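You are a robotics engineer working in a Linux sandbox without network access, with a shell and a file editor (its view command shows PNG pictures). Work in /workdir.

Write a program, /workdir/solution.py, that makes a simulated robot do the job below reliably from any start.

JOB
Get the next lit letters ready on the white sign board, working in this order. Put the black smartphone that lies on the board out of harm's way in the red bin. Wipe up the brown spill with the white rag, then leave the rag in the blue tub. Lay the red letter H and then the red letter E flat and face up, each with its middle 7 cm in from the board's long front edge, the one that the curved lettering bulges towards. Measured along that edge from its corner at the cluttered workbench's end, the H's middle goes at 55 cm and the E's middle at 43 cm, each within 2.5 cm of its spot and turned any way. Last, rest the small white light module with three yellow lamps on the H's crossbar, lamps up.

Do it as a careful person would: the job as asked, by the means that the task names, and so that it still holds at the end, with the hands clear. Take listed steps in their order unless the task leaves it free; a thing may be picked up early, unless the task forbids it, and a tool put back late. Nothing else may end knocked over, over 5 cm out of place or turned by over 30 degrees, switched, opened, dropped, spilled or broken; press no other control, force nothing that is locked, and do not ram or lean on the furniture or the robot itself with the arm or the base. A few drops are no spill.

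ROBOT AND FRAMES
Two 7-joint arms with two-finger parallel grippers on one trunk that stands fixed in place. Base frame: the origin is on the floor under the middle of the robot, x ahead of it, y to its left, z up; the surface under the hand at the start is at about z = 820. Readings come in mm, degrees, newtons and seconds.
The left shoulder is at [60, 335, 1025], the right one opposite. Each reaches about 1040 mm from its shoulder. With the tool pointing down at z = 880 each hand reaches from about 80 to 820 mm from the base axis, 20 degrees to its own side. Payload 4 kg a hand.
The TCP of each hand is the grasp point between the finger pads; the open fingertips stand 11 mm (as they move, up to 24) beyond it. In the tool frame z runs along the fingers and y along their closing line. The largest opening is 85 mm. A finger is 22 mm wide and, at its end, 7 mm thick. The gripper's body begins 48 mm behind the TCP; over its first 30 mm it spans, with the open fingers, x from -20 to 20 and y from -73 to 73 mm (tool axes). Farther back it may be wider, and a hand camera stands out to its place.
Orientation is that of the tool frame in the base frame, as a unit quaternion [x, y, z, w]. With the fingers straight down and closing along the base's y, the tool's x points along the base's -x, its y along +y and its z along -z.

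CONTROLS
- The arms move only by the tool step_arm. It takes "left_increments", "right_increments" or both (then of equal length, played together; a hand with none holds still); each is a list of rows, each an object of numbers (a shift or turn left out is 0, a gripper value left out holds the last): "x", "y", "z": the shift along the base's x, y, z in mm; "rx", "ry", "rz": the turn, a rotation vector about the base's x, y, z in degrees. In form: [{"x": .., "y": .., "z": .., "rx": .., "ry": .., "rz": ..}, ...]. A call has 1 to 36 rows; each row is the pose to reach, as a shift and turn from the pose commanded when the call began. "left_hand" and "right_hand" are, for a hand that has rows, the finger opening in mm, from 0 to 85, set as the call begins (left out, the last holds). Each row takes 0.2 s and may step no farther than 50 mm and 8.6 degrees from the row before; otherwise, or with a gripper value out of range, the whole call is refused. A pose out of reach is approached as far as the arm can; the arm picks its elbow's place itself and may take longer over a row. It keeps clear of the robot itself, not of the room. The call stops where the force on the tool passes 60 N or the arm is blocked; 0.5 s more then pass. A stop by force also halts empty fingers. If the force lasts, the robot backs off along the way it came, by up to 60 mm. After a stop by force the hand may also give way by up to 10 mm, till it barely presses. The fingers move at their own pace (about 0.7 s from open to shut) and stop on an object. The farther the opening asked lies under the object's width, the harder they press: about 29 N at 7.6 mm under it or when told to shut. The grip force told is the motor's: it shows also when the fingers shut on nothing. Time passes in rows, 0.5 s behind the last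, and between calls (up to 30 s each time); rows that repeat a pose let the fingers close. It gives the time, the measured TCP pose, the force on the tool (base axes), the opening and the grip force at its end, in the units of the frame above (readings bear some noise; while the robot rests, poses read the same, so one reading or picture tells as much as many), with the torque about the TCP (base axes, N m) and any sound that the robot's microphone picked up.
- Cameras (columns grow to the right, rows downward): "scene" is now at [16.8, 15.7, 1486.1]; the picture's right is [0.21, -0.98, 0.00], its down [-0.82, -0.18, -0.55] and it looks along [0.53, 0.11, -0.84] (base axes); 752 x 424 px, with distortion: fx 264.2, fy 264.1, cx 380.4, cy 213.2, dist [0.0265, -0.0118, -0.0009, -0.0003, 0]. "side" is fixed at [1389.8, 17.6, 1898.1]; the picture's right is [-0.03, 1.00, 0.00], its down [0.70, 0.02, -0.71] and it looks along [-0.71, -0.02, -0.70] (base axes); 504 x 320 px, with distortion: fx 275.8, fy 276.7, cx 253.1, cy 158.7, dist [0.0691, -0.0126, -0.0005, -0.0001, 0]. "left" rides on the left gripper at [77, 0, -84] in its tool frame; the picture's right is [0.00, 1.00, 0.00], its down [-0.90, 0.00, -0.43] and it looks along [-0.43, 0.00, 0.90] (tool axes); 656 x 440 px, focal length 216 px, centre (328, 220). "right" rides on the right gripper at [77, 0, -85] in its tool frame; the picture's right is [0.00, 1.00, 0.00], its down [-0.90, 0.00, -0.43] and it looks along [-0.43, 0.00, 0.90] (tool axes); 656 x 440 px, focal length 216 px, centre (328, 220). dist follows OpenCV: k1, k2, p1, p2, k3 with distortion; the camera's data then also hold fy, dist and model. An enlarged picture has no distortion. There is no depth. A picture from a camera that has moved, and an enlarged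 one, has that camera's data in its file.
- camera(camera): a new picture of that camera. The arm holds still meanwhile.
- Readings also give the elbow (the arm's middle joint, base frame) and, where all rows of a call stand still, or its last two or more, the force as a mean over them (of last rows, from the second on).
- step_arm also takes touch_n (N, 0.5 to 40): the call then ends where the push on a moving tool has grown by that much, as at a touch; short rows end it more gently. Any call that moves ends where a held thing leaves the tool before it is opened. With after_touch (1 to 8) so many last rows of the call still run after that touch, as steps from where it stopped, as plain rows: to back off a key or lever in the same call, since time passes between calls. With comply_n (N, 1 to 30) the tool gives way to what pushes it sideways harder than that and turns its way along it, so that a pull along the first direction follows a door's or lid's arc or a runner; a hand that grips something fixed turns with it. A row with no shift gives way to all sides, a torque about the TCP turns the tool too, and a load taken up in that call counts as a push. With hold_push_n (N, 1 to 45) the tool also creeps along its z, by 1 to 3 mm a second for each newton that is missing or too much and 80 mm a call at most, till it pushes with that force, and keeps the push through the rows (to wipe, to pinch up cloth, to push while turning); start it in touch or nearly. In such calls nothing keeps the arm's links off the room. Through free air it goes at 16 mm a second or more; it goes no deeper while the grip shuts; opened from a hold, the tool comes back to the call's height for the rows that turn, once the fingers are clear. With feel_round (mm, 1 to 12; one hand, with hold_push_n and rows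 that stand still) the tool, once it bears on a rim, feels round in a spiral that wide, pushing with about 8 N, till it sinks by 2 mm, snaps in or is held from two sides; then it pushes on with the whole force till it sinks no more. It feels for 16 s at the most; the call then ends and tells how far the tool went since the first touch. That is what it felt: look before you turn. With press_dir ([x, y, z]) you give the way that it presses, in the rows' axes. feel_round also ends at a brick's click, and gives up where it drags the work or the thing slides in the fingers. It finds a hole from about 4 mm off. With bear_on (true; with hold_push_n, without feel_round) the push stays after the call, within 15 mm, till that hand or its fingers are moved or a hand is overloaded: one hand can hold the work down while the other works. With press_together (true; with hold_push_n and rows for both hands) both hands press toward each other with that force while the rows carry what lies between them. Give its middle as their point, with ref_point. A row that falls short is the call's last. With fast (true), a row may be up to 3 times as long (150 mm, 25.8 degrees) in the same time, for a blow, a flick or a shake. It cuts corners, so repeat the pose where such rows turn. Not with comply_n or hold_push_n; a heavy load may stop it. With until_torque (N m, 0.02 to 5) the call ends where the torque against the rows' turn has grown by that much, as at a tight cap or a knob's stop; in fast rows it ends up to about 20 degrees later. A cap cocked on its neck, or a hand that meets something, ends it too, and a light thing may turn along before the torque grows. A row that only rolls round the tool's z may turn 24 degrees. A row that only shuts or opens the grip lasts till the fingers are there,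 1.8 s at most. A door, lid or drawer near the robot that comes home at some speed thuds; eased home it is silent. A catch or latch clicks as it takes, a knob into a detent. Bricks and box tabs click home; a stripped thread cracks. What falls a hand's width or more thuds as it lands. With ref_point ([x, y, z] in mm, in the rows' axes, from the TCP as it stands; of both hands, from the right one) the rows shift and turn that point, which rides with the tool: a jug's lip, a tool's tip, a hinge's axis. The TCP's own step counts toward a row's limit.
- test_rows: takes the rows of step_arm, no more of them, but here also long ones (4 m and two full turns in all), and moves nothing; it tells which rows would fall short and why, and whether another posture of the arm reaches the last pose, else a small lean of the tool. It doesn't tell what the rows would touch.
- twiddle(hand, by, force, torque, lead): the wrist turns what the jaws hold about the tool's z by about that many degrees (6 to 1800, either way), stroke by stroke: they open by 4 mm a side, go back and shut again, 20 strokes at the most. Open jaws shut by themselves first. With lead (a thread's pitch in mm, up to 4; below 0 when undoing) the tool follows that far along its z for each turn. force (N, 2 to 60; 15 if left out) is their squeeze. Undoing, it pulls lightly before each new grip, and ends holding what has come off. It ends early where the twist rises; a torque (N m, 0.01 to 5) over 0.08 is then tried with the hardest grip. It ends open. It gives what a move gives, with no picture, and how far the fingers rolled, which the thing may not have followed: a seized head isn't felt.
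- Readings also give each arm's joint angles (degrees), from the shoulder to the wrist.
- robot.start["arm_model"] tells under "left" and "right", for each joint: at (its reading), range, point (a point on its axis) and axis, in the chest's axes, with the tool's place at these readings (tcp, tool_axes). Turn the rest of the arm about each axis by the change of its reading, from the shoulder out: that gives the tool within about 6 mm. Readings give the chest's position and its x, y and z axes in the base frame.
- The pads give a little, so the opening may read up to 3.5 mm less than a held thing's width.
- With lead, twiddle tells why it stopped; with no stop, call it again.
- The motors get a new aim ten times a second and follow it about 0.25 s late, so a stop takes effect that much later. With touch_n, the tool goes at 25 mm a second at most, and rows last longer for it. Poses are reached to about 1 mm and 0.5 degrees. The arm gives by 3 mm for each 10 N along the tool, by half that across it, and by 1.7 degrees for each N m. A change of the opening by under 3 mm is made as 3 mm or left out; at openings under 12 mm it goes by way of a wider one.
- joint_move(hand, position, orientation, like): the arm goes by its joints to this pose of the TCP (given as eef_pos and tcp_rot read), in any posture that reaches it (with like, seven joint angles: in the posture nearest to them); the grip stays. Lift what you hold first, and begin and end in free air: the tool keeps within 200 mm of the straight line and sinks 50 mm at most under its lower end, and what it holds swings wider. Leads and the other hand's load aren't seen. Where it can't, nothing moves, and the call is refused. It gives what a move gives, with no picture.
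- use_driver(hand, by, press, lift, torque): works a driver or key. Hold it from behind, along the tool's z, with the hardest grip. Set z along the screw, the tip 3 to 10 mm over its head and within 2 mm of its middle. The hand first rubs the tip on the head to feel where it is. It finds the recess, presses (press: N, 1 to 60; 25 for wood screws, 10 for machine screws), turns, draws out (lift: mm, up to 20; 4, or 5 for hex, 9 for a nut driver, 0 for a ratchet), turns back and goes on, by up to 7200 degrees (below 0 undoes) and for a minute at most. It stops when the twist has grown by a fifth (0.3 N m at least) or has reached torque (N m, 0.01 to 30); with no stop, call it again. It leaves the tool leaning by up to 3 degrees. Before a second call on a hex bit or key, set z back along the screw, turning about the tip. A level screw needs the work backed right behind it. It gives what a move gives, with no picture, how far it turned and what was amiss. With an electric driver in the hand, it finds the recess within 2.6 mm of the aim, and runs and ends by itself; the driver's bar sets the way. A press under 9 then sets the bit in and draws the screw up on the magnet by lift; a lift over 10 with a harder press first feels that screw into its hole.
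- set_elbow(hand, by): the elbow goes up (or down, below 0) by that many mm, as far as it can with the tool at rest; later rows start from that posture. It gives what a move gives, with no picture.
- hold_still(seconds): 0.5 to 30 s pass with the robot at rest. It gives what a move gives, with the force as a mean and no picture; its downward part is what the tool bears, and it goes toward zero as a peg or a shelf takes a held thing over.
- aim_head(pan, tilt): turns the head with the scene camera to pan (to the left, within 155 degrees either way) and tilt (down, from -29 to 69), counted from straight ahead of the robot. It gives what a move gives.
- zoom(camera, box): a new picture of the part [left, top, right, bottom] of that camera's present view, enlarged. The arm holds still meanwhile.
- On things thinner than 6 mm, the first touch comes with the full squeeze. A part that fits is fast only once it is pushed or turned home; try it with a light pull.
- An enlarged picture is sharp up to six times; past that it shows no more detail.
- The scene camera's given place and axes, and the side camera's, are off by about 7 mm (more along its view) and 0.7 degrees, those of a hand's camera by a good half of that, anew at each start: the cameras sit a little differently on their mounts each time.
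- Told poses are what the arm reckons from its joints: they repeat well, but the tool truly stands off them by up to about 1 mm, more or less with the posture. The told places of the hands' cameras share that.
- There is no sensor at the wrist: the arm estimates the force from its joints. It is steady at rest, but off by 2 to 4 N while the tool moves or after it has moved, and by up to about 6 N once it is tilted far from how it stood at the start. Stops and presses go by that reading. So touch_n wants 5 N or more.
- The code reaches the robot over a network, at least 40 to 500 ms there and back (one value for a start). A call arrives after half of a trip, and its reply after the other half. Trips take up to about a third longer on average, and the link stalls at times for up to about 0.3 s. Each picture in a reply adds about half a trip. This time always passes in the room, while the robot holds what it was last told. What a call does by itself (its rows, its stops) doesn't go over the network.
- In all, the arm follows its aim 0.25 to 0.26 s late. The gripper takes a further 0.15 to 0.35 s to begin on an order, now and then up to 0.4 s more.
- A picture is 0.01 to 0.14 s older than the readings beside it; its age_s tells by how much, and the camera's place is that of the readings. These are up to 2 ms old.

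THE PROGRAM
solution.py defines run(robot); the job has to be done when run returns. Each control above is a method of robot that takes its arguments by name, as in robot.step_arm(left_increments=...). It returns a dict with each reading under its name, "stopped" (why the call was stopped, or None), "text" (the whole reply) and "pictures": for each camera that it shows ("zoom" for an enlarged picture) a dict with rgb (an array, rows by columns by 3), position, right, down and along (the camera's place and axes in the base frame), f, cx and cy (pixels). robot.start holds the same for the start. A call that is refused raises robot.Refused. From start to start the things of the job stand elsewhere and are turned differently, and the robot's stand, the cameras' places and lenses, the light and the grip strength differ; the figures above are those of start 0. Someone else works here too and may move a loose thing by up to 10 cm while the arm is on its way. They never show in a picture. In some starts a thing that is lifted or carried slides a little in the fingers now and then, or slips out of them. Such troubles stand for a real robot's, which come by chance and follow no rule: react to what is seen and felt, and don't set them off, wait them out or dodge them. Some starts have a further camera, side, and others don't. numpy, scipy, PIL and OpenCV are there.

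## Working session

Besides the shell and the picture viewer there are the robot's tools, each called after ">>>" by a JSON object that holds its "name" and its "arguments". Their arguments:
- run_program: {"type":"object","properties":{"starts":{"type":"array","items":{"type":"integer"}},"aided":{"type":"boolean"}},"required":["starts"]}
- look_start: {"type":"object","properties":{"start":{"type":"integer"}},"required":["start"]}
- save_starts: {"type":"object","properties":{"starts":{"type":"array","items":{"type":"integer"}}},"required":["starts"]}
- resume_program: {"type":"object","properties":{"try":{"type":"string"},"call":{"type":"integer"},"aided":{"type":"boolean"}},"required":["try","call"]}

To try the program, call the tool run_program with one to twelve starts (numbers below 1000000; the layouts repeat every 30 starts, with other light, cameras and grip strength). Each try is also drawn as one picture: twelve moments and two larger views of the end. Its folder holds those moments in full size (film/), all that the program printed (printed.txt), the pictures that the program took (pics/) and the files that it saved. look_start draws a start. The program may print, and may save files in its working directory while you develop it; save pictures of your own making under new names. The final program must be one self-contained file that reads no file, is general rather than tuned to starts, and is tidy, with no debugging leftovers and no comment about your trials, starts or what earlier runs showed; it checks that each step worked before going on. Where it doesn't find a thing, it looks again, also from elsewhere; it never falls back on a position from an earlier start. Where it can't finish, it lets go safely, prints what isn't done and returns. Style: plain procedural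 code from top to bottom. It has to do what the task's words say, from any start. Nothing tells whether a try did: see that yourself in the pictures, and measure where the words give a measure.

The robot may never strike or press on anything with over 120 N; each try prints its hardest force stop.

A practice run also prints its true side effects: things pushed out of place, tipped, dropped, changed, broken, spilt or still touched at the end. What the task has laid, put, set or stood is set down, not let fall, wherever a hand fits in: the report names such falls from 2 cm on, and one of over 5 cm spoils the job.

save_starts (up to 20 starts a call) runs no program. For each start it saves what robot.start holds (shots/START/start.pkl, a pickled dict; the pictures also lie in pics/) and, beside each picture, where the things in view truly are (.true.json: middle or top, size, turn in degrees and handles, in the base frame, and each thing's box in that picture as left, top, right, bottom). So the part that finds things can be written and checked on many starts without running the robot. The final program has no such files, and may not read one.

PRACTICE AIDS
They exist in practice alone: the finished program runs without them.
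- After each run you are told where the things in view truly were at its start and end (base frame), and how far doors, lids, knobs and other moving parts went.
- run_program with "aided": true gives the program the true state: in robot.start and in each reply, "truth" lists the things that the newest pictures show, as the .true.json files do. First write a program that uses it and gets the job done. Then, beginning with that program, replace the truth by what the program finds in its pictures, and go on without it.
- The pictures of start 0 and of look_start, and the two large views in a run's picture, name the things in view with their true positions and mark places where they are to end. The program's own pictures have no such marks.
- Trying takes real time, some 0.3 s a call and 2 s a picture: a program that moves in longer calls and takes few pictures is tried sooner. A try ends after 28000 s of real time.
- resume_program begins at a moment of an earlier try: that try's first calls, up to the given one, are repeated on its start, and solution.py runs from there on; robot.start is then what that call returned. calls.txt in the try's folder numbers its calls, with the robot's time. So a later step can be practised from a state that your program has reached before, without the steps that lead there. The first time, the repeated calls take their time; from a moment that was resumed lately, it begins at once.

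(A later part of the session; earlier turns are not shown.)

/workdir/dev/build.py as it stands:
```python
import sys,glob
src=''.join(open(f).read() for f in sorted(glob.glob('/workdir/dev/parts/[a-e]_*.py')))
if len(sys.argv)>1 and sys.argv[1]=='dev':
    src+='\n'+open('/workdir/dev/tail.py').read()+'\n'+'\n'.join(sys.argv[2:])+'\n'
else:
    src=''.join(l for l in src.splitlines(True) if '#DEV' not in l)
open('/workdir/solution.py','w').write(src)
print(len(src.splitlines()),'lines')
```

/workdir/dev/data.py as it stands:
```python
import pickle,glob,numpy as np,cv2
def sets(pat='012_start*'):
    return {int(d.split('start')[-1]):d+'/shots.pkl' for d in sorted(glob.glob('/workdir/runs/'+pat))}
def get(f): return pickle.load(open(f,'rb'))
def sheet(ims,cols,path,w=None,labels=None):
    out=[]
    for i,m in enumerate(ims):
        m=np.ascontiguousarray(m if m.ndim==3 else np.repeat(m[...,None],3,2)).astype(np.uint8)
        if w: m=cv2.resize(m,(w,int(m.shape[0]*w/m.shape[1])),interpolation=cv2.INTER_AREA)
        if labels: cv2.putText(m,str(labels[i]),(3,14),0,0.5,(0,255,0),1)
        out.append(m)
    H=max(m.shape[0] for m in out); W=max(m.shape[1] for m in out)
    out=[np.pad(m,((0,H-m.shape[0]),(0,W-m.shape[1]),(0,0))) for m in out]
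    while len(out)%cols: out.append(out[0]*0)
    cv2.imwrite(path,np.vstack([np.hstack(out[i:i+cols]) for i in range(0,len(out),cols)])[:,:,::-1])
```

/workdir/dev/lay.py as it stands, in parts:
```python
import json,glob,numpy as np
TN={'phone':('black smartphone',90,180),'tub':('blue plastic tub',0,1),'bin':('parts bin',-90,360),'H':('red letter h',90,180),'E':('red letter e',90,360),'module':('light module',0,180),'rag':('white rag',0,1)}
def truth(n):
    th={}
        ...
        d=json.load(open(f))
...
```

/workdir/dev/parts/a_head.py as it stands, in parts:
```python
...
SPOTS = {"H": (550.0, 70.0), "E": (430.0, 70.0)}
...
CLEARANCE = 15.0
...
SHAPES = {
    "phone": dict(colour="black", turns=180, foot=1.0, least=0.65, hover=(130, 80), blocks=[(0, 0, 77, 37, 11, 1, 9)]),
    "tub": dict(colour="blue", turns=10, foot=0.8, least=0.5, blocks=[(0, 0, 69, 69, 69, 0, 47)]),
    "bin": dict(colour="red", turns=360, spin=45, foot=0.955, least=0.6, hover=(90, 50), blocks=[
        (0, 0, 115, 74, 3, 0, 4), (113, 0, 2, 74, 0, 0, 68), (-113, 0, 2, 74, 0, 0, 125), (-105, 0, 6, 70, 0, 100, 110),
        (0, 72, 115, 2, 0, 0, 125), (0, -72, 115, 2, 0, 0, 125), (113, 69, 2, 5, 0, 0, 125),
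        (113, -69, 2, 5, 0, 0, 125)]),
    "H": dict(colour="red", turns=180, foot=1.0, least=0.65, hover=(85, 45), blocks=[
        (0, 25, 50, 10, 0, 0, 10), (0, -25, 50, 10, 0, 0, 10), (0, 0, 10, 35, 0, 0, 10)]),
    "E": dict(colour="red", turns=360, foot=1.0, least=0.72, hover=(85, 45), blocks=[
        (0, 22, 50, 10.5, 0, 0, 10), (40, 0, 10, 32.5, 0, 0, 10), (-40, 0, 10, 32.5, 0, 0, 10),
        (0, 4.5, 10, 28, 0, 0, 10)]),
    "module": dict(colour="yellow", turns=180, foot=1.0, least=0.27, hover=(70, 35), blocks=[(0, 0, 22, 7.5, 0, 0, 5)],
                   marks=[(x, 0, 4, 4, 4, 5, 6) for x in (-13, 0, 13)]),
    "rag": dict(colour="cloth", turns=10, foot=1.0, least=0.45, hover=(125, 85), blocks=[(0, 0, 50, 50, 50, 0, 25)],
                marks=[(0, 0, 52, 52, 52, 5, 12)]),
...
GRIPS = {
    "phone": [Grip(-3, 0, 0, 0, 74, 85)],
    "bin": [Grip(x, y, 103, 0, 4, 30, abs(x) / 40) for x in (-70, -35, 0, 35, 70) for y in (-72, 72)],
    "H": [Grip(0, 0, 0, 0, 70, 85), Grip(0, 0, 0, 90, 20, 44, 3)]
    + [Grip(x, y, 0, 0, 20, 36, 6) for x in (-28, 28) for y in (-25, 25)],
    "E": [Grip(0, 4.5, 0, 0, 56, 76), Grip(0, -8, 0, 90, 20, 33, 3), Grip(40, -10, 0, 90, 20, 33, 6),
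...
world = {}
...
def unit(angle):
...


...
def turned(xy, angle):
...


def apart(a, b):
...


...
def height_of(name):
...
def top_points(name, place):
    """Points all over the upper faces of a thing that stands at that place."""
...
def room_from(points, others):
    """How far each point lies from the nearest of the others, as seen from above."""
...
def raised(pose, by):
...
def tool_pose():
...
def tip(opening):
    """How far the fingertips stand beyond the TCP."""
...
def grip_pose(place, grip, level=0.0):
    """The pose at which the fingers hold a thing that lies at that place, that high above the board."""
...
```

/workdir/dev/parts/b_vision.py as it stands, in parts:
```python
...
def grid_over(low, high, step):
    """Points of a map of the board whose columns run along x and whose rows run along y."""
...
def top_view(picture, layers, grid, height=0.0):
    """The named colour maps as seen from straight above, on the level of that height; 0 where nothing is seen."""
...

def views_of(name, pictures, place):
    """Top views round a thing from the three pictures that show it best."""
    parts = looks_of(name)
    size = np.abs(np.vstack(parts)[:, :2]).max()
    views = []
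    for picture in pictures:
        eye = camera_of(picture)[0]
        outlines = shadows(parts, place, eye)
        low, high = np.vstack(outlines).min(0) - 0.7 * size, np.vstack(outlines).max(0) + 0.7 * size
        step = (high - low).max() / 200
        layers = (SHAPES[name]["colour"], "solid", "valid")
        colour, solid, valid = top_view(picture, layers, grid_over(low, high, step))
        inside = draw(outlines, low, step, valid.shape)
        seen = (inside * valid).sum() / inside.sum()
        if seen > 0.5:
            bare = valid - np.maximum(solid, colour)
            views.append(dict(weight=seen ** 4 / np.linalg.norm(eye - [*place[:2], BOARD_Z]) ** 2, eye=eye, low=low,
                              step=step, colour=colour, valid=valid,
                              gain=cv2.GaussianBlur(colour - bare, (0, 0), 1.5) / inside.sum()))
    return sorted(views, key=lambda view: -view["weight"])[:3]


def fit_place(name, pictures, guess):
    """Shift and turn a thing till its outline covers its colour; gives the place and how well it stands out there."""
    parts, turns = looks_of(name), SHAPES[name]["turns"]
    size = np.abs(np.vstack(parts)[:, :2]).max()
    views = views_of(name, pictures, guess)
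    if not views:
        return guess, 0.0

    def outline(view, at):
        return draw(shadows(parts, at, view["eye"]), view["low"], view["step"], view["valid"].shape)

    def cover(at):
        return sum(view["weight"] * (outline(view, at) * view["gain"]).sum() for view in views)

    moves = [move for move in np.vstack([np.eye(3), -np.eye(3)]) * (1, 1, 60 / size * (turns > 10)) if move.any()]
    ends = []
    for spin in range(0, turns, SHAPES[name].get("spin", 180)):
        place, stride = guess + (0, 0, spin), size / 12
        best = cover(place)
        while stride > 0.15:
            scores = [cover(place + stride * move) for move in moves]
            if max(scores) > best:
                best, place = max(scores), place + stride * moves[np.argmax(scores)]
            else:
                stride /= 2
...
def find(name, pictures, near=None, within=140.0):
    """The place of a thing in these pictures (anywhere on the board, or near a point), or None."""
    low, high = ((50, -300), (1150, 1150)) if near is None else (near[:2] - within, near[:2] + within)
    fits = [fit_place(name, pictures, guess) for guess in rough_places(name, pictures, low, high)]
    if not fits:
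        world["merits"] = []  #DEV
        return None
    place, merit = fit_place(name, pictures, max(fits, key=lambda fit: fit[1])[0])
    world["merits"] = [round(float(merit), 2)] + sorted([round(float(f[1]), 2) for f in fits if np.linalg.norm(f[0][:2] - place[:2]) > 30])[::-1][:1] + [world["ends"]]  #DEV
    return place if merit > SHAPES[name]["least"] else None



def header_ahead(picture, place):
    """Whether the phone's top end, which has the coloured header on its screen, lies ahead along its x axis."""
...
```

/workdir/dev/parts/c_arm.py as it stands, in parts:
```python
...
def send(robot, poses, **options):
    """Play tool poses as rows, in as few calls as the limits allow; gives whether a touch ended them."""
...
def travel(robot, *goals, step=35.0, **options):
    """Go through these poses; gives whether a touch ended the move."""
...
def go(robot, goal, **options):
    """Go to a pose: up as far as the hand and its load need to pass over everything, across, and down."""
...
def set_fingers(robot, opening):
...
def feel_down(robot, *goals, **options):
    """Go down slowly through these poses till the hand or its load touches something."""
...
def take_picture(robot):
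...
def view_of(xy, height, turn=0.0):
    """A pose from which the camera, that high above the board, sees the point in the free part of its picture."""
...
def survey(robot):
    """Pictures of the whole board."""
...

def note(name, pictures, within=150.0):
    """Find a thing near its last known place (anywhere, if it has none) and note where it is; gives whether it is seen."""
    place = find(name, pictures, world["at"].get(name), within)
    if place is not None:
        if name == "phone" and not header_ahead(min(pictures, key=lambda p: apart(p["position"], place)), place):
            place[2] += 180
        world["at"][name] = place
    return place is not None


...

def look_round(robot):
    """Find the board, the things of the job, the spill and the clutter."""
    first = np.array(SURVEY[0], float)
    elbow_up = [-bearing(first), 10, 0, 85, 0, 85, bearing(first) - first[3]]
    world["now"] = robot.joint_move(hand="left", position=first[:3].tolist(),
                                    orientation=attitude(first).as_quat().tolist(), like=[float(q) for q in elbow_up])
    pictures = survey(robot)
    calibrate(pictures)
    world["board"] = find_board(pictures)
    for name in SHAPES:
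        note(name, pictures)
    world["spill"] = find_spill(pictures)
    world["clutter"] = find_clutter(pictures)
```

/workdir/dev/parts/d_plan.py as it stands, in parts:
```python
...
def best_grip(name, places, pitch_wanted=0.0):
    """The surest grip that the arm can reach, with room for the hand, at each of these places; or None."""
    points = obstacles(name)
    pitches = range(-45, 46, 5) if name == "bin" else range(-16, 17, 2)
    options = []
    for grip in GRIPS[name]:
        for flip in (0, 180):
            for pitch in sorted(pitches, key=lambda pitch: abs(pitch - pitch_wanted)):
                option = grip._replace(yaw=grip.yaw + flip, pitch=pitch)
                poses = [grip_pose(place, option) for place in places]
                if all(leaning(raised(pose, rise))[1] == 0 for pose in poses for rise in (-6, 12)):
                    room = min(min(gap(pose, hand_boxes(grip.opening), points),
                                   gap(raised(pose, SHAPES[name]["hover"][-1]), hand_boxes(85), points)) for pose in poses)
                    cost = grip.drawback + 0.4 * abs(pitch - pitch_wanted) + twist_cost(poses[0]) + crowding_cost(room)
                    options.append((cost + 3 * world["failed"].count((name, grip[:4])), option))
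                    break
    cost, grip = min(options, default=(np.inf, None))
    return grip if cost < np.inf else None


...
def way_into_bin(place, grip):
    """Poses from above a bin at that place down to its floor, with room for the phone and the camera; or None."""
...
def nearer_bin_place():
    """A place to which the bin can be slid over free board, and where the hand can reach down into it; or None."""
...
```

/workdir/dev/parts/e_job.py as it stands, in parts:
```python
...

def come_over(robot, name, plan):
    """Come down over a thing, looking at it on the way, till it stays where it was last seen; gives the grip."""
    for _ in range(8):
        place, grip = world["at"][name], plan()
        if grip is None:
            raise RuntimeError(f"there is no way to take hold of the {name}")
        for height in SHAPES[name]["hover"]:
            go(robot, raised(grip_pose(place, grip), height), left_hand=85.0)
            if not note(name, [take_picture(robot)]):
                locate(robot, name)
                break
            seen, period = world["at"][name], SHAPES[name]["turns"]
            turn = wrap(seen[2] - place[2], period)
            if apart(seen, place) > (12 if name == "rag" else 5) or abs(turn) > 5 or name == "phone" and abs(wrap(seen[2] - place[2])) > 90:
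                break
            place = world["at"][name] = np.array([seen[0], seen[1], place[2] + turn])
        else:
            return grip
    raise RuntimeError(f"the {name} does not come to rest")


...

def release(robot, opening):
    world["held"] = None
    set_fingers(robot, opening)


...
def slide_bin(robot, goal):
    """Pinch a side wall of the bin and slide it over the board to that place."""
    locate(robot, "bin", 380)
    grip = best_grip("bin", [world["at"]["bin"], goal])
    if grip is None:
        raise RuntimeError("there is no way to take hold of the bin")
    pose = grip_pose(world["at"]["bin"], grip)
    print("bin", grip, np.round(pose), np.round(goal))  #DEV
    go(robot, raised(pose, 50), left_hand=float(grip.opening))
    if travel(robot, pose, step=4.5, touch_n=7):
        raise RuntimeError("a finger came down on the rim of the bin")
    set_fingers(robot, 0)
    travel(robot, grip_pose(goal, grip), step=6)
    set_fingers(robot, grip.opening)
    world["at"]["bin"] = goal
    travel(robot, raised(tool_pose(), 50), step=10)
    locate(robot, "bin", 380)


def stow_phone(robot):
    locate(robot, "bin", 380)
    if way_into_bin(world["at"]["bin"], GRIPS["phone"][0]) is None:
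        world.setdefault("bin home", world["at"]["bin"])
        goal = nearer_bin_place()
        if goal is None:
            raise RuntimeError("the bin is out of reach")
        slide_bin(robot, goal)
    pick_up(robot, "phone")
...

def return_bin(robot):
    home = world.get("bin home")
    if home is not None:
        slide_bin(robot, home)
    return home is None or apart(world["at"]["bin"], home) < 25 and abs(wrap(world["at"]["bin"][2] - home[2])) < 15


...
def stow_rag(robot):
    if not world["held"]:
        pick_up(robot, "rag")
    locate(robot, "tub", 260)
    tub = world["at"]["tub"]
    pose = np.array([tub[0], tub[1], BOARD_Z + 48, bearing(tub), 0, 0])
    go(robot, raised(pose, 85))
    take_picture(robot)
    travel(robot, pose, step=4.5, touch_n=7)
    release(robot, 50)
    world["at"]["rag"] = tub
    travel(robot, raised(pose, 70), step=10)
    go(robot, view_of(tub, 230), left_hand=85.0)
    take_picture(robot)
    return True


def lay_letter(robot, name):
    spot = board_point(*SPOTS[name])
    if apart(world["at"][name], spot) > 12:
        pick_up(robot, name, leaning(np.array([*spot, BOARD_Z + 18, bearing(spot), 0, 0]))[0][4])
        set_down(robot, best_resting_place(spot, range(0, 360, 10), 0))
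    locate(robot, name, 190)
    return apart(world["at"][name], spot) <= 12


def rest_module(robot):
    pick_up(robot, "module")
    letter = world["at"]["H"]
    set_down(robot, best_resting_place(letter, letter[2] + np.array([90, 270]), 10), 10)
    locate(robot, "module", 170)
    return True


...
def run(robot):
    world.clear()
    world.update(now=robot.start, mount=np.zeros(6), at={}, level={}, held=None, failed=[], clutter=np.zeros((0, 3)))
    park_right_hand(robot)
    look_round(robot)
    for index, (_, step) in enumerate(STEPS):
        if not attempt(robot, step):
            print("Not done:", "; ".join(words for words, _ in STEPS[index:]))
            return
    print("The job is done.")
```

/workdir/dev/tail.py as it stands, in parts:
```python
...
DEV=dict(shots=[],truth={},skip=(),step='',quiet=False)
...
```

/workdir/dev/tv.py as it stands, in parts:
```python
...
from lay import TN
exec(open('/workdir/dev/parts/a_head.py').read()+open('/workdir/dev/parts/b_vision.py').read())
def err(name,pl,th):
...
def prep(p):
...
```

>>> {"name": "run_program", "arguments": {"starts": [300], "aided": true}}

```text
start 300: the program ran to its end; ended at 213 s after 91 calls; force stops 0; side effects: none; picture: runs/013_start300/film.png
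truly, at the start (base frame, mm): black smartphone middle [625.0, 476.0, 825.0], turned 41.0 degrees; parts bin middle [569.0, 820.0, 884.0], turned 100.0 degrees; white rag middle [505.0, 248.0, 827.0], its own corners [[437.0, 243.0, 822.0], [458.0, 218.0, 821.0], [540.0, 191.0, 821.0], [508.0, 189.0, 827.0]], 52% lying open; blue plastic tub middle [670.0, 240.0, 843.0], turned -90.0 degrees; red letter h middle [319.0, 612.0, 825.0], turned -90.0 degrees; sign board top [590.0, 300.0, 820.0], turned -90.0 degrees; red letter e middle [261.0, 530.0, 825.0], turned -90.0 degrees; light module middle [314.0, 389.0, 824.0], turned -167.0 degrees; curled blue liner scrap middle [355.0, -19.0, 834.0], its own corners [[388.0, -92.0, 837.0], [385.0, 11.0, 829.0], [389.0, 13.0, 827.0], [388.0, -87.0, 837.0]], 66% lying open; blue backing liner middle [485.0, 10.0, 829.0], its own corners [[412.0, 21.0, 826.0], [830.0, 146.0, 823.0], [830.0, 146.0, 829.0], [411.0, 17.0, 822.0]], 99% lying open; self-adhesive light strip middle [484.0, 10.0, 829.0], its own corners [[452.0, 5.0, 821.0], [831.0, 145.0, 823.0], [831.0, 145.0, 829.0], [451.0, 0.0, 821.0]], 98% lying open
truly, at the end (base frame, mm): black smartphone middle [570.0, 823.0, 830.0], turned 100.0 degrees; parts bin middle [570.0, 823.0, 884.0], turned 100.0 degrees; white rag middle [505.0, 248.0, 827.0], its own corners [[437.0, 243.0, 822.0], [458.0, 218.0, 821.0], [540.0, 191.0, 821.0], [508.0, 189.0, 827.0]], 52% lying open; blue plastic tub middle [670.0, 240.0, 843.0], turned -90.0 degrees; red letter h middle [247.0, 243.0, 826.0], turned 150.0 degrees; sign board top [590.0, 300.0, 820.0], turned -90.0 degrees; red letter e middle [249.0, 121.0, 825.0], turned -130.0 degrees; light module middle [246.0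, 244.0, 833.0], turned 150.0 degrees; curled blue liner scrap middle [355.0, -19.0, 834.0], its own corners [[388.0, -92.0, 837.0], [385.0, 11.0, 829.0], [389.0, 13.0, 827.0], [388.0, -87.0, 837.0]], 66% lying open; self-adhesive light strip middle [484.0, 10.0, 829.0], its own corners [[452.0, 5.0, 821.0], [831.0, 145.0, 823.0], [831.0, 145.0, 829.0], [451.0, 0.0, 821.0]], 98% lying open; blue backing liner middle [485.0, 10.0, 829.0], its own corners [[412.0, 21.0, 826.0], [830.0, 146.0, 823.0], [830.0, 146.0, 829.0], [411.0, 17.0, 822.0]], 99% lying open
truly, parts that move: black smartphone side button slides from 0 (shut) to 1 (open) mm: -0 at the start, -0 to -0 on the way, -0 at the end
  #5 phone [624 478 131]  [0.89, 0.43] err -0.9 1.7 -0.4
  #5 tub [669 241   0]  [0.97] err -1.2 1.1 0.0
  #5 bin [569 821   9]  [0.98] err -0.4 1.5 -0.6
  #5 H [319 614   0]  [0.86, 0.48] err -0.3 1.6 0.3
  #5 E [260 533   1]  [0.87, 0.47] err -1.1 2.6 0.6
  #5 module [314 391  12]  [0.62, 0.09] err -0.4 1.5 -0.5
  #5 rag [503 251   0]  [0.69, 0.02] err -2.1 2.7 0.0
== put the phone in the bin t=34
  #6 bin [569 822  10] moved 1 [0.99] err -0.0 1.9 -0.3
  #7 phone [625 477 130] moved 1 [0.87] err -0.2 1.4 -0.7
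  #8 phone [625 477 131] moved 1 [0.87] err -0.0 0.6 -0.4
phone Grip(x=-3, y=0, z=0, yaw=180, width=74, opening=85, drawback=0, pitch=0) level -0.1
Trouble: the fingers missed the phone.
  #9 bin [569 822  10] moved 0 [0.99] err 0.0 1.5 -0.2
  #10 phone [690 410 130] moved 93 [0.92, 0.0] err -0.3 0.2 -1.3
  #11 phone [690 411 130] moved 1 [0.89, 0.5] err -0.3 1.0 -0.7
  #12 phone [690 411 131] moved 1 [0.85, 0.56] err -0.3 1.5 -0.4
phone Grip(x=-3, y=0, z=0, yaw=180, width=74, opening=85, drawback=0, pitch=0) level -0.2
  #13 bin UNSEEN  [0.0] 
in bin [-0.9 -0.5  5.2 -0.1 -0.2  0.4] [572. 822. 839.  10.  -0.   0.]
== slide the bin back t=122
== clear the way t=122
== lay the H t=122
  #15 H [318 613   0] moved 1 [0.9, 0.49] err -1.1 1.4 0.0
  #16 H [318 613   0] moved 0 [0.88, 0.48] err -0.8 1.3 0.3
H Grip(x=0, y=0, z=0, yaw=90, width=20, opening=44, drawback=3, pitch=-2) level -0.3
H set down 0.5 [248. 242. 845. -30.  -2.   0.]
  #17 H [246 244  60] moved 3 [0.96, 0.41] err -1.3 1.1 0.0
== lay the E t=153
  #18 E [260 532   0] moved 1 [0.86, 0.4] err -0.8 1.9 0.0
  #19 E [260 532   0] moved 0 [0.91, 0.71] err -0.9 1.9 0.3
E Grip(x=0, y=4.5, z=0, yaw=0, width=56, opening=76, drawback=0, pitch=0) level -0.1
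E set down 0.0 [250. 126. 840. -40.   0.   0.]
  #20 E [248 123 320] moved 1 [0.95, 0.59] err -1.2 1.9 -0.3
== rest the module on the H t=185
  #21 module [313 390  13] moved 1 [0.81] err -0.7 1.0 0.1
  #22 module [313 390  13] moved 0 [0.82] err -0.7 1.2 0.1
module Grip(x=0, y=0, z=0, yaw=0, width=15, opening=36, drawback=0, pitch=0) level 0.9
module set down 2.2 [246. 244. 854. -30.  -0.  -0.]
  #23 module [243 246 150] moved 3 [0.84] err -3.1 2.1 0.0
The job is done.
end t=212
```

```bash
cd /workdir; cat runs/013_start300/calls.txt | sed -n 14,32p
```

```text
14 34.9 s camera
15 48.0 s step_arm
16 48.5 s camera
17 54.7 s step_arm
18 55.1 s camera
19 56.9 s step_arm
20 57.4 s camera
21 59.1 s step_arm
22 62.2 s step_arm
23 63.4 s step_arm
24 66.0 s step_arm
25 68.2 s step_arm
26 71.2 s step_arm
27 75.6 s step_arm
28 76.2 s camera
29 82.2 s step_arm
30 82.6 s camera
31 85.4 s step_arm
32 85.9 s camera
```

View /workdir/runs/013_start300/film.png

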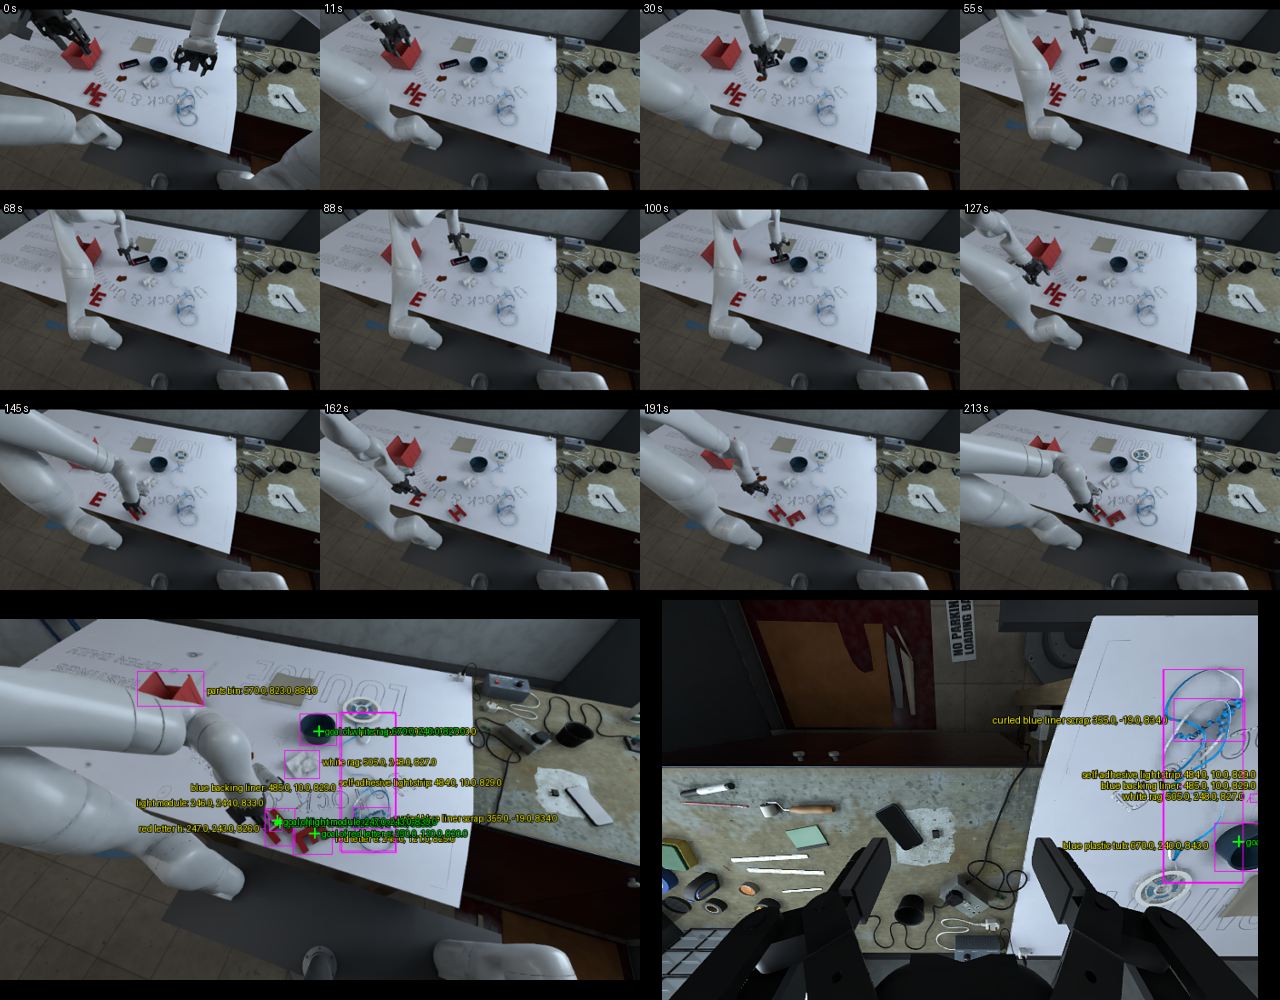

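```bash
cd /workdir/dev; cat > show.py <<'EOF'
from tv import *
def load(run):
    return pickle.load(open(glob.glob('/workdir/runs/'+run+'/dev.pkl')[0],'rb'))
def pic(D,i):
    p=D['shots'][i]; world['mount']=D['world']['mount']; return prep(p)
if __name__=='__main__':
    ims=[];L=[]
    for a in sys.argv[1:]:
        run,idx=a.split(':'); D=load(run)
        for i in idx.split(','):
            q=pic(D,int(i)); im=q['rgb'].copy(); e=cv2.morphologyEx(q['valid'],cv2.MORPH_GRADIENT,np.ones((2,2)))>0; im[e]=(0,255,0); ims.append(im[:340]); L.append(run[-3:]+' #'+i)
    sheet(ims,2 if len(ims)<=4 else 3,'m1.png',w=None if len(ims)<=4 else 480,labels=L)
EOF
python3 show.py 013*:13,14,22,23
```

```text
(no output)
```

View /workdir/dev/m1.png

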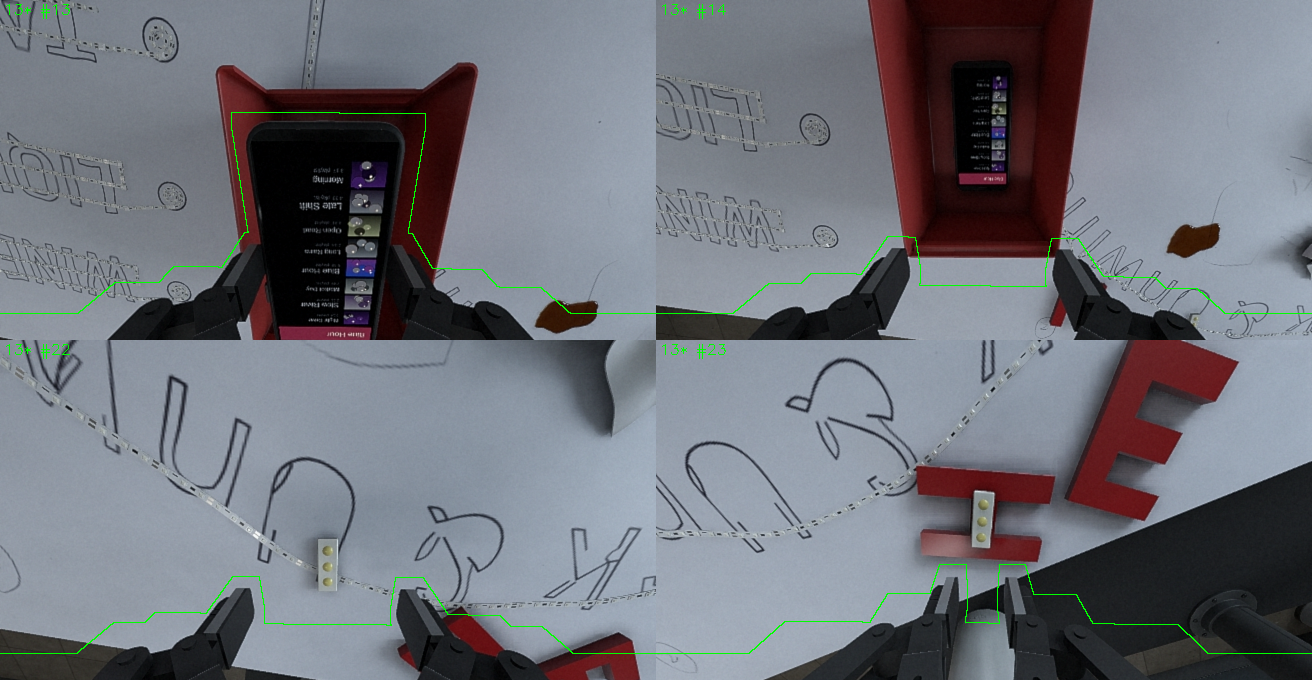

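```bash
cd /workdir/dev; python3 - <<'EOF'
def sub(f,a,b):
    s=open('parts/'+f).read(); assert s.count(a)==1,(f,a,s.count(a)); open('parts/'+f,'w').write(s.replace(a,b))
V='b_vision.py'
sub(V,'def views_of(name, pictures, place):','def views_of(name, pictures, place, least_seen):')
sub(V,'if seen > 0.5:','if seen > least_seen:')
sub(V,'def fit_place(name, pictures, guess):','def fit_place(name, pictures, guess, spins=(0,), least_seen=0.2):')
sub(V,'views = views_of(name, pictures, guess)','views = views_of(name, pictures, guess, least_seen)')
sub(V,'for spin in range(0, turns, SHAPES[name].get("spin", 180)):','for spin in spins:')
sub(V,'''    fits = [fit_place(name, pictures, guess) for guess''','''    spins = range(0, SHAPES[name]["turns"], SHAPES[name].get("spin", 180))
    fits = [fit_place(name, pictures, guess, spins, 0.5) for guess''')
sub(V,'max(fits, key=lambda fit: fit[1])[0])','max(fits, key=lambda fit: fit[1])[0], spins, 0.5)')
C='c_arm.py'
s=open('parts/'+C).read(); a=s.index('def note('); b=s.index('def look_round')
s=s[:a]+'''def level_of(name, place):
    """How high above the board a thing lies at that place: the module may rest on a letter."""
    letters = [top_points(letter, world["at"][letter]) for letter in SPOTS if letter in world["at"]]
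    return height_of("H") if name == "module" and letters and room_from(place, np.vstack(letters)) < 5 else 0


def refit(name, picture, place):
    """The place of a thing that is about there, and its merit; its level is allowed for by lowering the camera."""
    return fit_place(name, [dict(picture, position=picture["position"] - np.array([0, 0, level_of(name, place)]))], place)


def note(name, pictures, within=150.0):
    """Find a thing near its last known place (anywhere, if it has none) and note where it is; gives whether it is seen."""
    place = find(name, pictures, world["at"].get(name), within)
    if place is None:
        return False
    nearest = min(pictures, key=lambda picture: apart(picture["position"], place))
    if name == "phone" and not header_ahead(nearest, place):
        place[2] += 180
    world["at"][name] = refit(name, nearest, place)[0] if level_of(name, place) else place
    return True


def still_there(name, picture):
    """Whether the part of a thing that this picture shows lies where the thing was last seen."""
    known = world["at"][name]
    place, merit = refit(name, picture, known)
    print("  still", name, np.round(place - known, 1), round(merit, 2))  #DEV
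    return merit > 0.75 * SHAPES[name]["least"] and apart(place, known) < SHAPES[name]["leeway"]


def locate(robot, name):
    """Look for a thing where it was last, then from higher up and other sides, then all over; gives the last picture."""
    for rise, turn in ((0, 0), (80, 60), (80, -60), (0, 0)):
        if rise == 0 and turn == 0 and world.get("x"):  #DEV
            pass  #DEV
        go(robot, view_of(world["at"][name], 190 + 1.5 * height_of(name) + rise, turn), **open_hand())
        picture = take_picture(robot)
        if note(name, [picture], 150 + rise):
            return picture
        if turn < 0 and not note(name, survey(robot), 900):
            break
    raise RuntimeError(f"the {name} is nowhere to be seen")


def open_hand():
    return {} if world["held"] else dict(left_hand=85.0)


'''+s[b:]
s=s.replace('''        if rise == 0 and turn == 0 and world.get("x"):  #DEV
            pass  #DEV
''','')
open('parts/'+C,'w').write(s)
A='a_head.py'
sub(A,'least=0.65, hover=(130, 80),','least=0.65, leeway=5, hover=(130, 30),')
sub(A,'foot=0.8, least=0.5,','foot=0.8, least=0.5, leeway=12,')
sub(A,'least=0.6, hover=(90, 50),','least=0.6, leeway=9, hover=(50,),')
sub(A,'turns=180, foot=1.0, least=0.65, hover=(85, 45)','turns=180, foot=1.0, least=0.65, leeway=4, hover=(85, 25)')
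sub(A,'least=0.72, hover=(85, 45)','least=0.72, leeway=4, hover=(85, 25)')
sub(A,'least=0.27, hover=(70, 35)','least=0.27, leeway=4, hover=(70, 25)')
sub(A,'least=0.45, hover=(125, 85)','least=0.45, leeway=15, hover=(125, 50)')
E='e_job.py'
s=open('parts/'+E).read(); a=s.index('def come_over'); b=s.index('def release')
s=s[:a]+'''def come_over(robot, name, pitch_wanted):
    """Come down over a thing, looking at it on the way, till it stays where it was last seen; gives the grip."""
    high, low = SHAPES[name]["hover"]
    for _ in range(10):
        place = world["at"][name]
        grip = best_grip(name, [place], pitch_wanted)
        if grip is None:
            raise RuntimeError(f"there is no way to take hold of the {name}")
        go(robot, raised(grip_pose(place, grip), high), left_hand=85.0)
        if not note(name, [take_picture(robot)]):
            locate(robot, name)
        elif apart(world["at"][name], place) < 2 * SHAPES[name]["leeway"]:
            grip = best_grip(name, [world["at"][name]], pitch_wanted) or grip
            go(robot, raised(grip_pose(world["at"][name], grip), low + level_of(name, place)))
            if still_there(name, take_picture(robot)):
                return grip
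    raise RuntimeError(f"the {name} does not come to rest")


def pick_up(robot, name, pitch_wanted=0.0):
    grip = come_over(robot, name, pitch_wanted)
    level = level_of(name, world["at"][name])
    pose = grip_pose(world["at"][name], grip, level)
    world["failed"].append((name, grip[:2], grip.width))
    growth = (tip(grip.width) - tip(grip.opening)) * unit(grip.pitch)[0]
    travel(robot, raised(pose, SHAPES[name]["hover"][1] - 1), left_hand=float(grip.opening))
    if level:
        travel(robot, raised(pose, 0.5), step=4.5, touch_n=7)
    else:
        feel_down(robot, raised(pose, -growth - 6))
        felt = tool_pose()[2] + growth - pose[2]
        print(name, tuple(grip), "level", round(felt, 1))  #DEV
        if name != "rag" and felt > 4:
            raise RuntimeError(f"a finger came down on the {name} or on something beside it")
        if name != "rag":
            travel(robot, raised(pose, felt + 0.4))
    still_there(name, take_picture(robot))  #DEV
    if name == "rag":
        send(robot, [tool_pose()] * 10, left_hand=0.0, hold_push_n=5)
    else:
        set_fingers(robot, 0)
    print("  opening", world["now"]["left_opening"])  #DEV
    if abs(world["now"]["left_opening"] - grip.width + 1) > 4.5 and name != "rag":
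        raise RuntimeError(f"the fingers missed the {name}")
    world["held"] = (name, grip)
    world["failed"].pop()
    travel(robot, raised(tool_pose(), 70 if name == "rag" else CLEARANCE + 5), step=10 if name == "rag" else 4)


'''+s[b:]
a=s.index('def stow_phone'); b=s.index('def return_bin')
s=s[:a]+'''def phone_in_bin(robot):
    """Look into the bin: whether a good part of its floor is covered."""
    picture, place = locate(robot, "bin"), world["at"]["bin"]
    floor = turned(grid_over((-100, -60), (100, 60), 3.0), place[2]) + place[:2]
    red, valid = top_view(picture, ("red", "valid"), floor, 12)
    print("  floor covered", round((valid - red).mean(), 2))  #DEV
    return (valid - red).mean() > 0.1


def stow_phone(robot):
    if phone_in_bin(robot):
        return True
    if way_into_bin(world["at"]["bin"], GRIPS["phone"][0]) is None:
        world.setdefault("bin home", world["at"]["bin"])
        goal = nearer_bin_place()
        if goal is None:
            raise RuntimeError("the bin is out of reach")
        slide_bin(robot, goal)
    pick_up(robot, "phone")
    way = way_into_bin(world["at"]["bin"], world["held"][1])
    if way is None:
        raise RuntimeError("the bin is out of reach")
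    go(robot, way[0])
    if not still_there("bin", take_picture(robot)):
        raise RuntimeError("the bin is not where it was")
    feel_down(robot, *way[1:], raised(way[-1], -10))
    print("in bin", np.round(tool_pose() - way[-1], 1), np.round(way[-1]))  #DEV
    way_out = [pose for pose in way[::-1] if pose[2] > tool_pose()[2] + 10] + [raised(way[0], 12)]
    if tool_pose()[2] > way[-1][2] + 28:
        travel(robot, *way_out, step=8)
        raise RuntimeError("the phone caught on the bin")
    release(robot, 79)
    world["at"]["phone"] = way[-1][[0, 1, 3]]
    travel(robot, *way_out, step=8)
    return phone_in_bin(robot)


'''+s[b:]
s=s.replace('locate(robot, "bin", 380)','locate(robot, "bin")').replace('locate(robot, "tub", 260)','locate(robot, "tub")').replace('locate(robot, name, 190)','locate(robot, name)').replace('locate(robot, "module", 170)','note("H", [locate(robot, "module")])').replace(' level={},','')
s=s.replace('''    locate(robot, "bin")
    grip = best_grip("bin"''','''    grip = best_grip("bin"''').replace('''    if home is not None:
        slide_bin''','''    if home is not None:
        locate(robot, "bin")
        slide_bin''')
s=s.replace('''    go(robot, raised(pose, 85))
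    take_picture(robot)''','''    go(robot, raised(pose, 85))
    still_there("tub", take_picture(robot))''')
open('parts/'+E,'w').write(s)
sub('d_plan.py','count((name, grip[:4]))','count((name, grip[:2], grip.width))')
EOF
python3 build.py dev
```

```text
1097 lines
```

>>> {"name": "run_program", "arguments": {"starts": [322,304], "aided": true}}

```text
start 322: the program ran to its end; ended at 264 s after 134 calls; force stops 0; side effects: parts bin was pushed out of place; picture: runs/014_start322/film.png
truly, at the start (base frame, mm): black smartphone middle [714.0, 441.0, 825.0], turned 108.0 degrees; parts bin middle [902.0, 791.0, 883.0], turned 140.0 degrees; white rag middle [555.0, 248.0, 827.0], its own corners [[487.0, 243.0, 822.0], [508.0, 218.0, 821.0], [590.0, 191.0, 821.0], [558.0, 189.0, 827.0]], 52% lying open; blue plastic tub middle [702.0, 256.0, 843.0], turned 82.0 degrees; red letter h middle [310.0, 711.0, 825.0], turned -90.0 degrees; sign board top [640.0, 300.0, 820.0], turned -90.0 degrees; red letter e middle [272.0, 473.0, 825.0], turned -90.0 degrees; light module middle [461.0, 394.0, 822.0], turned -27.0 degrees; curled blue liner scrap middle [405.0, -19.0, 834.0], its own corners [[438.0, -92.0, 837.0], [435.0, 11.0, 829.0], [439.0, 13.0, 827.0], [438.0, -87.0, 837.0]], 66% lying open; self-adhesive light strip middle [534.0, 10.0, 829.0], its own corners [[502.0, 5.0, 821.0], [881.0, 145.0, 823.0], [881.0, 145.0, 829.0], [501.0, 0.0, 821.0]], 98% lying open; blue backing liner middle [535.0, 10.0, 829.0], its own corners [[462.0, 21.0, 826.0], [880.0, 146.0, 823.0], [880.0, 146.0, 829.0], [461.0, 17.0, 822.0]], 99% lying open
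truly, at the end (base frame, mm): black smartphone middle [741.0, 610.0, 950.0], turned 128.0 degrees; parts bin middle [716.0, 689.0, 883.0], turned 139.0 degrees; white rag middle [555.0, 248.0, 827.0], its own corners [[487.0, 243.0, 822.0], [508.0, 218.0, 821.0], [590.0, 191.0, 821.0], [558.0, 189.0, 827.0]], 52% lying open; blue plastic tub middle [702.0, 256.0, 843.0], turned 82.0 degrees; red letter h middle [310.0, 711.0, 825.0], turned -90.0 degrees; sign board top [640.0, 300.0, 820.0], turned -90.0 degrees; red letter e middle [272.0, 473.0, 825.0], turned -90.0 degrees; light module middle [461.0, 394.0, 822.0], turned -27.0 degrees; curled blue liner scrap middle [405.0, -19.0, 834.0], its own corners [[438.0, -92.0, 837.0], [435.0, 11.0, 829.0], [439.0, 13.0, 827.0], [438.0, -87.0, 837.0]], 66% lying open; self-adhesive light strip middle [534.0, 10.0, 829.0], its own corners [[502.0, 5.0, 821.0], [881.0, 145.0, 823.0], [881.0, 145.0, 829.0], [501.0, 0.0, 821.0]], 98% lying open; blue backing liner middle [535.0, 10.0, 829.0], its own corners [[462.0, 21.0, 826.0], [880.0, 146.0, 823.0], [880.0, 146.0, 829.0], [461.0, 17.0, 822.0]], 99% lying open
truly, parts that move: black smartphone side button slides from 0 (shut) to 1 (open) mm: -0 at the start, -0 to -0 on the way, -0 at the end
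  #5 phone [710 439 198]  [0.88, 0.41] err -4.3 -2.1 0.4
  #5 tub [697 255   0]  [0.96] err -4.7 -0.7 0.0
  #5 bin [897 788 409]  [0.97, 0.0] err -4.7 -3.2 -1.1
  #5 H [309 709   0]  [0.79, 0.45] err -1.0 -1.7 -0.3
  #5 E [268 472   1]  [0.88, 0.44] err -3.8 -0.7 0.9
  #5 module [458 393 152]  [0.68, 0.09] err -3.0 -1.2 -0.5
  #5 rag [550 249   0]  [0.7, 0.1] err -5.3 0.6 0.0
== put the phone in the bin t=30
  #6 bin [900 790 410] moved 3 [0.97] err -2.2 -1.0 -0.5
  floor covered 0.0
bin Grip(x=-70, y=72, z=103, yaw=0, width=4, opening=30, drawback=1.75, pitch=35) [791. 773. 949. 410.  35.   0.] [715. 690. 410.]
  #7 bin [713 687  49] moved 3 [0.98] err -2.7 -0.8 0.1
  #8 phone [713 441 199] moved 3 [0.87] err -1.3 -0.3 0.9
  still phone [-3.2 -0.8  0. ] 0.86
phone (-3, 0, 0, 180, 74, 85, 0, 0) level -0.8
  still phone [-3.2  0.4  0. ] 0.88
  opening 74.0
Trouble: the phone is no longer in the fingers.
  #11 bin [714 687 410] moved 1 [0.78] err -1.6 -1.9 0.8
  floor covered 0.03
  #12 phone UNSEEN  [] 
  #13 phone UNSEEN  [0.37] 
  #14 phone UNSEEN  [0.34, 0.25] 
  #15 phone UNSEEN  [0.0, 0.66] 
  #21 phone UNSEEN  [0.41, 0.08] 
Trouble: the phone is nowhere to be seen.
  #22 bin [715 687 410] moved 0 [0.78] err -1.3 -2.0 0.8
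  floor covered 0.03
  #23 phone UNSEEN  [] 
  #24 phone UNSEEN  [0.38] 
  #25 phone UNSEEN  [0.36, 0.24] 
  #26 phone UNSEEN  [0.0, 0.7] 
  #32 phone UNSEEN  [0.42, 0.14] 
Trouble: the phone is nowhere to be seen.
  #33 bin [715 687 410] moved 0 [0.77] err -1.3 -1.7 0.8
  floor covered 0.03
  #34 phone UNSEEN  [] 
  #35 phone UNSEEN  [0.37] 
  #36 phone UNSEEN  [0.36, 0.25] 
  #37 phone UNSEEN  [0.0, 0.69] 
  #43 phone UNSEEN  [0.41, 0.11] 
Trouble: the phone is nowhere to be seen.
  #44 bin [715 687 410] moved 0 [0.78] err -1.3 -1.8 1.0
  floor covered 0.03
  #45 phone UNSEEN  [] 
  #46 phone UNSEEN  [0.38] 
  #47 phone UNSEEN  [0.36, 0.24] 
  #48 phone UNSEEN  [0.0, 0.72] 
  #54 phone UNSEEN  [0.41, 0.08] 
Trouble: the phone is nowhere to be seen.
Not done: put the phone in the bin; slide the bin back; clear the way; wipe up the spill; leave the rag in the tub; lay the H; lay the E; rest the module on the H
end t=264

start 304: the program ran to its end; ended at 240 s after 119 calls; force stops 0; side effects: none; picture: runs/014_start304/film.png
truly, at the start (base frame, mm): black smartphone middle [697.0, 455.0, 825.0], turned -111.0 degrees; parts bin middle [511.0, 724.0, 883.0], turned -136.0 degrees; white rag middle [505.0, 298.0, 827.0], its own corners [[437.0, 293.0, 822.0], [458.0, 268.0, 821.0], [540.0, 241.0, 821.0], [508.0, 239.0, 827.0]], 52% lying open; blue plastic tub middle [656.0, 286.0, 843.0], turned -173.0 degrees; red letter h middle [267.0, 843.0, 825.0], turned -90.0 degrees; sign board top [590.0, 350.0, 820.0], turned -90.0 degrees; red letter e middle [240.0, 571.0, 825.0], turned -90.0 degrees; light module middle [391.0, 222.0, 822.0], turned -38.0 degrees; curled blue liner scrap middle [355.0, 31.0, 834.0], its own corners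 [[388.0, -42.0, 837.0], [385.0, 61.0, 829.0], [389.0, 63.0, 827.0], [388.0, -37.0, 837.0]], 66% lying open; self-adhesive light strip middle [484.0, 60.0, 829.0], its own corners [[452.0, 55.0, 821.0], [831.0, 195.0, 823.0], [831.0, 195.0, 829.0], [451.0, 50.0, 821.0]], 98% lying open; blue backing liner middle [485.0, 60.0, 829.0], its own corners [[412.0, 71.0, 826.0], [830.0, 196.0, 823.0], [830.0, 196.0, 829.0], [411.0, 67.0, 822.0]], 99% lying open
truly, at the end (base frame, mm): black smartphone middle [698.0, 456.0, 825.0], turned -112.0 degrees; parts bin middle [511.0, 724.0, 883.0], turned -136.0 degrees; white rag middle [505.0, 298.0, 827.0], its own corners [[437.0, 293.0, 822.0], [458.0, 268.0, 821.0], [540.0, 241.0, 821.0], [508.0, 239.0, 827.0]], 52% lying open; blue plastic tub middle [656.0, 286.0, 843.0], turned -173.0 degrees; red letter h middle [267.0, 843.0, 825.0], turned -90.0 degrees; sign board top [590.0, 350.0, 820.0], turned -90.0 degrees; red letter e middle [240.0, 571.0, 825.0], turned -90.0 degrees; light module middle [391.0, 222.0, 822.0], turned -38.0 degrees; black smartphone side button middle [707.0, 412.0, 825.0], slid to -0.0 (shut 0.0, open 1.0); silver foil pouch middle [906.0, 510.0, 823.0]; light strip reel middle [859.0, 151.0, 826.0], turned -90.0 degrees
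truly, parts that move: black smartphone side button slides from 0 (shut) to 1 (open) mm: -0 at the start, -0 to -0 on the way, -0 at the end
  #5 phone [695 456 339]  [0.9, 0.46] err -2.3 1.5 0.4
  #5 tub [654 287   0]  [0.97, 0.15] err -1.7 1.1 0.0
  #5 bin [508 726 494]  [0.95, 0.0] err -2.7 1.7 0.2
  #5 H UNSEEN  [0.59, 0.5] 
  #5 E [238 572   0]  [0.89, 0.57] err -1.6 1.3 0.0
  #5 module [390 223 142]  [0.7, 0.16] err -0.9 0.8 0.5
  #5 rag [503 299   0]  [0.73, 0.02] err -2.4 1.4 0.0
== put the phone in the bin t=30
  #6 bin [509 724 135] moved 1 [0.99] err -2.1 0.5 0.7
  floor covered 0.0
  #7 phone [697 455 339] moved 3 [0.86, 0.58] err 0.4 0.0 -0.1
  still phone [-2.6  1.4  0.6] 0.88
phone (-3, 0, 0, 0, 74, 85, 0, 0) level 0.1
  still phone [-2.8  2.2  0.8] 0.9
  opening 74.0
  still bin [0. 0. 0.] 0.0
Trouble: the bin is not where it was.
phone set down 0.3 [695. 456. 835. -21.  -0.   0.]
  #11 bin [509 725 135] moved 1 [0.99] err -2.4 1.4 0.7
  floor covered 0.0
  #12 phone [698 456 339] moved 1 [0.86, 0.57] err 0.5 0.6 -0.4
  still phone [-3.4  1.2  0.3] 0.88
phone (-3, 0, 0, 0, 74, 85, 0, 0) level -0.3
  still phone [-2.8  1.6  1.2] 0.9
  opening 74.0
  still bin [0. 0. 0.] 0.0
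Trouble: the bin is not where it was.
phone set down -0.1 [695. 457. 835. -21.  -0.   0.]
  #16 bin [508 725 135] moved 0 [0.99] err -2.7 1.5 0.7
  floor covered 0.0
  #17 phone [697 456 338] moved 1 [0.87, 0.56] err -0.2 0.9 0.1
  still phone [-2.4  1.2  0.6] 0.88
phone (-3, 0, 0, 0, 74, 85, 0, 0) level -0.1
  still phone [-2.2  1.   1.7] 0.91
  opening 74.0
  still bin [0. 0. 0.] 0.0
Trouble: the bin is not where it was.
phone set down 0.0 [694. 457. 835. -22.  -0.   0.]
  #21 bin [509 725 135] moved 1 [0.99] err -1.9 0.6 0.7
  floor covered 0.0
  #22 phone [698 456 338] moved 1 [0.86, 0.48] err 0.2 1.1 -0.2
  still phone [-2.8  1.2  0.6] 0.88
phone (-3, 0, 0, 0, 74, 85, 0, 0) level -0.2
  still phone [-2.4  0.8  1.1] 0.9
  opening 74.0
  still bin [0. 0. 0.] 0.0
Trouble: the bin is not where it was.
phone set down -0.1 [695. 457. 835. -22.  -0.   0.]
  #26 bin [509 725 135] moved 1 [0.99] err -2.2 1.3 0.7
  floor covered 0.0
  #27 phone [698 457 338] moved 1 [0.86, 0.57] err -0.1 0.7 -0.5
  still phone [-2.8  1.2  0.9] 0.88
phone (-3, 0, 0, 0, 74, 85, 0, 0) level -0.1
  still phone [-2.8  1.   1.4] 0.9
  opening 74.0
  still bin [0. 0. 0.] 0.0
Trouble: the bin is not where it was.
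phone set down 0.0 [695. 458. 835. -22.  -0.   0.]
Not done: put the phone in the bin; slide the bin back; clear the way; wipe up the spill; leave the rag in the tub; lay the H; lay the E; rest the module on the H
end t=240
```

```bash
cd /workdir/dev; python3 show.py 014*322:10,11 014*304:0,10; sed -n 28,42p ../runs/014_start322/calls.txt
```

```text
28 73.9 s camera
29 74.7 s step_arm
30 77.5 s step_arm
31 78.3 s step_arm
32 78.4 s camera
33 80.3 s step_arm
34 82.1 s step_arm
35 85.3 s step_arm
36 86.8 s hold_still
37 88.0 s step_arm
38 88.8 s step_arm
39 91.0 s step_arm
40 91.0 s camera
41 95.2 s step_arm
42 95.2 s camera
```

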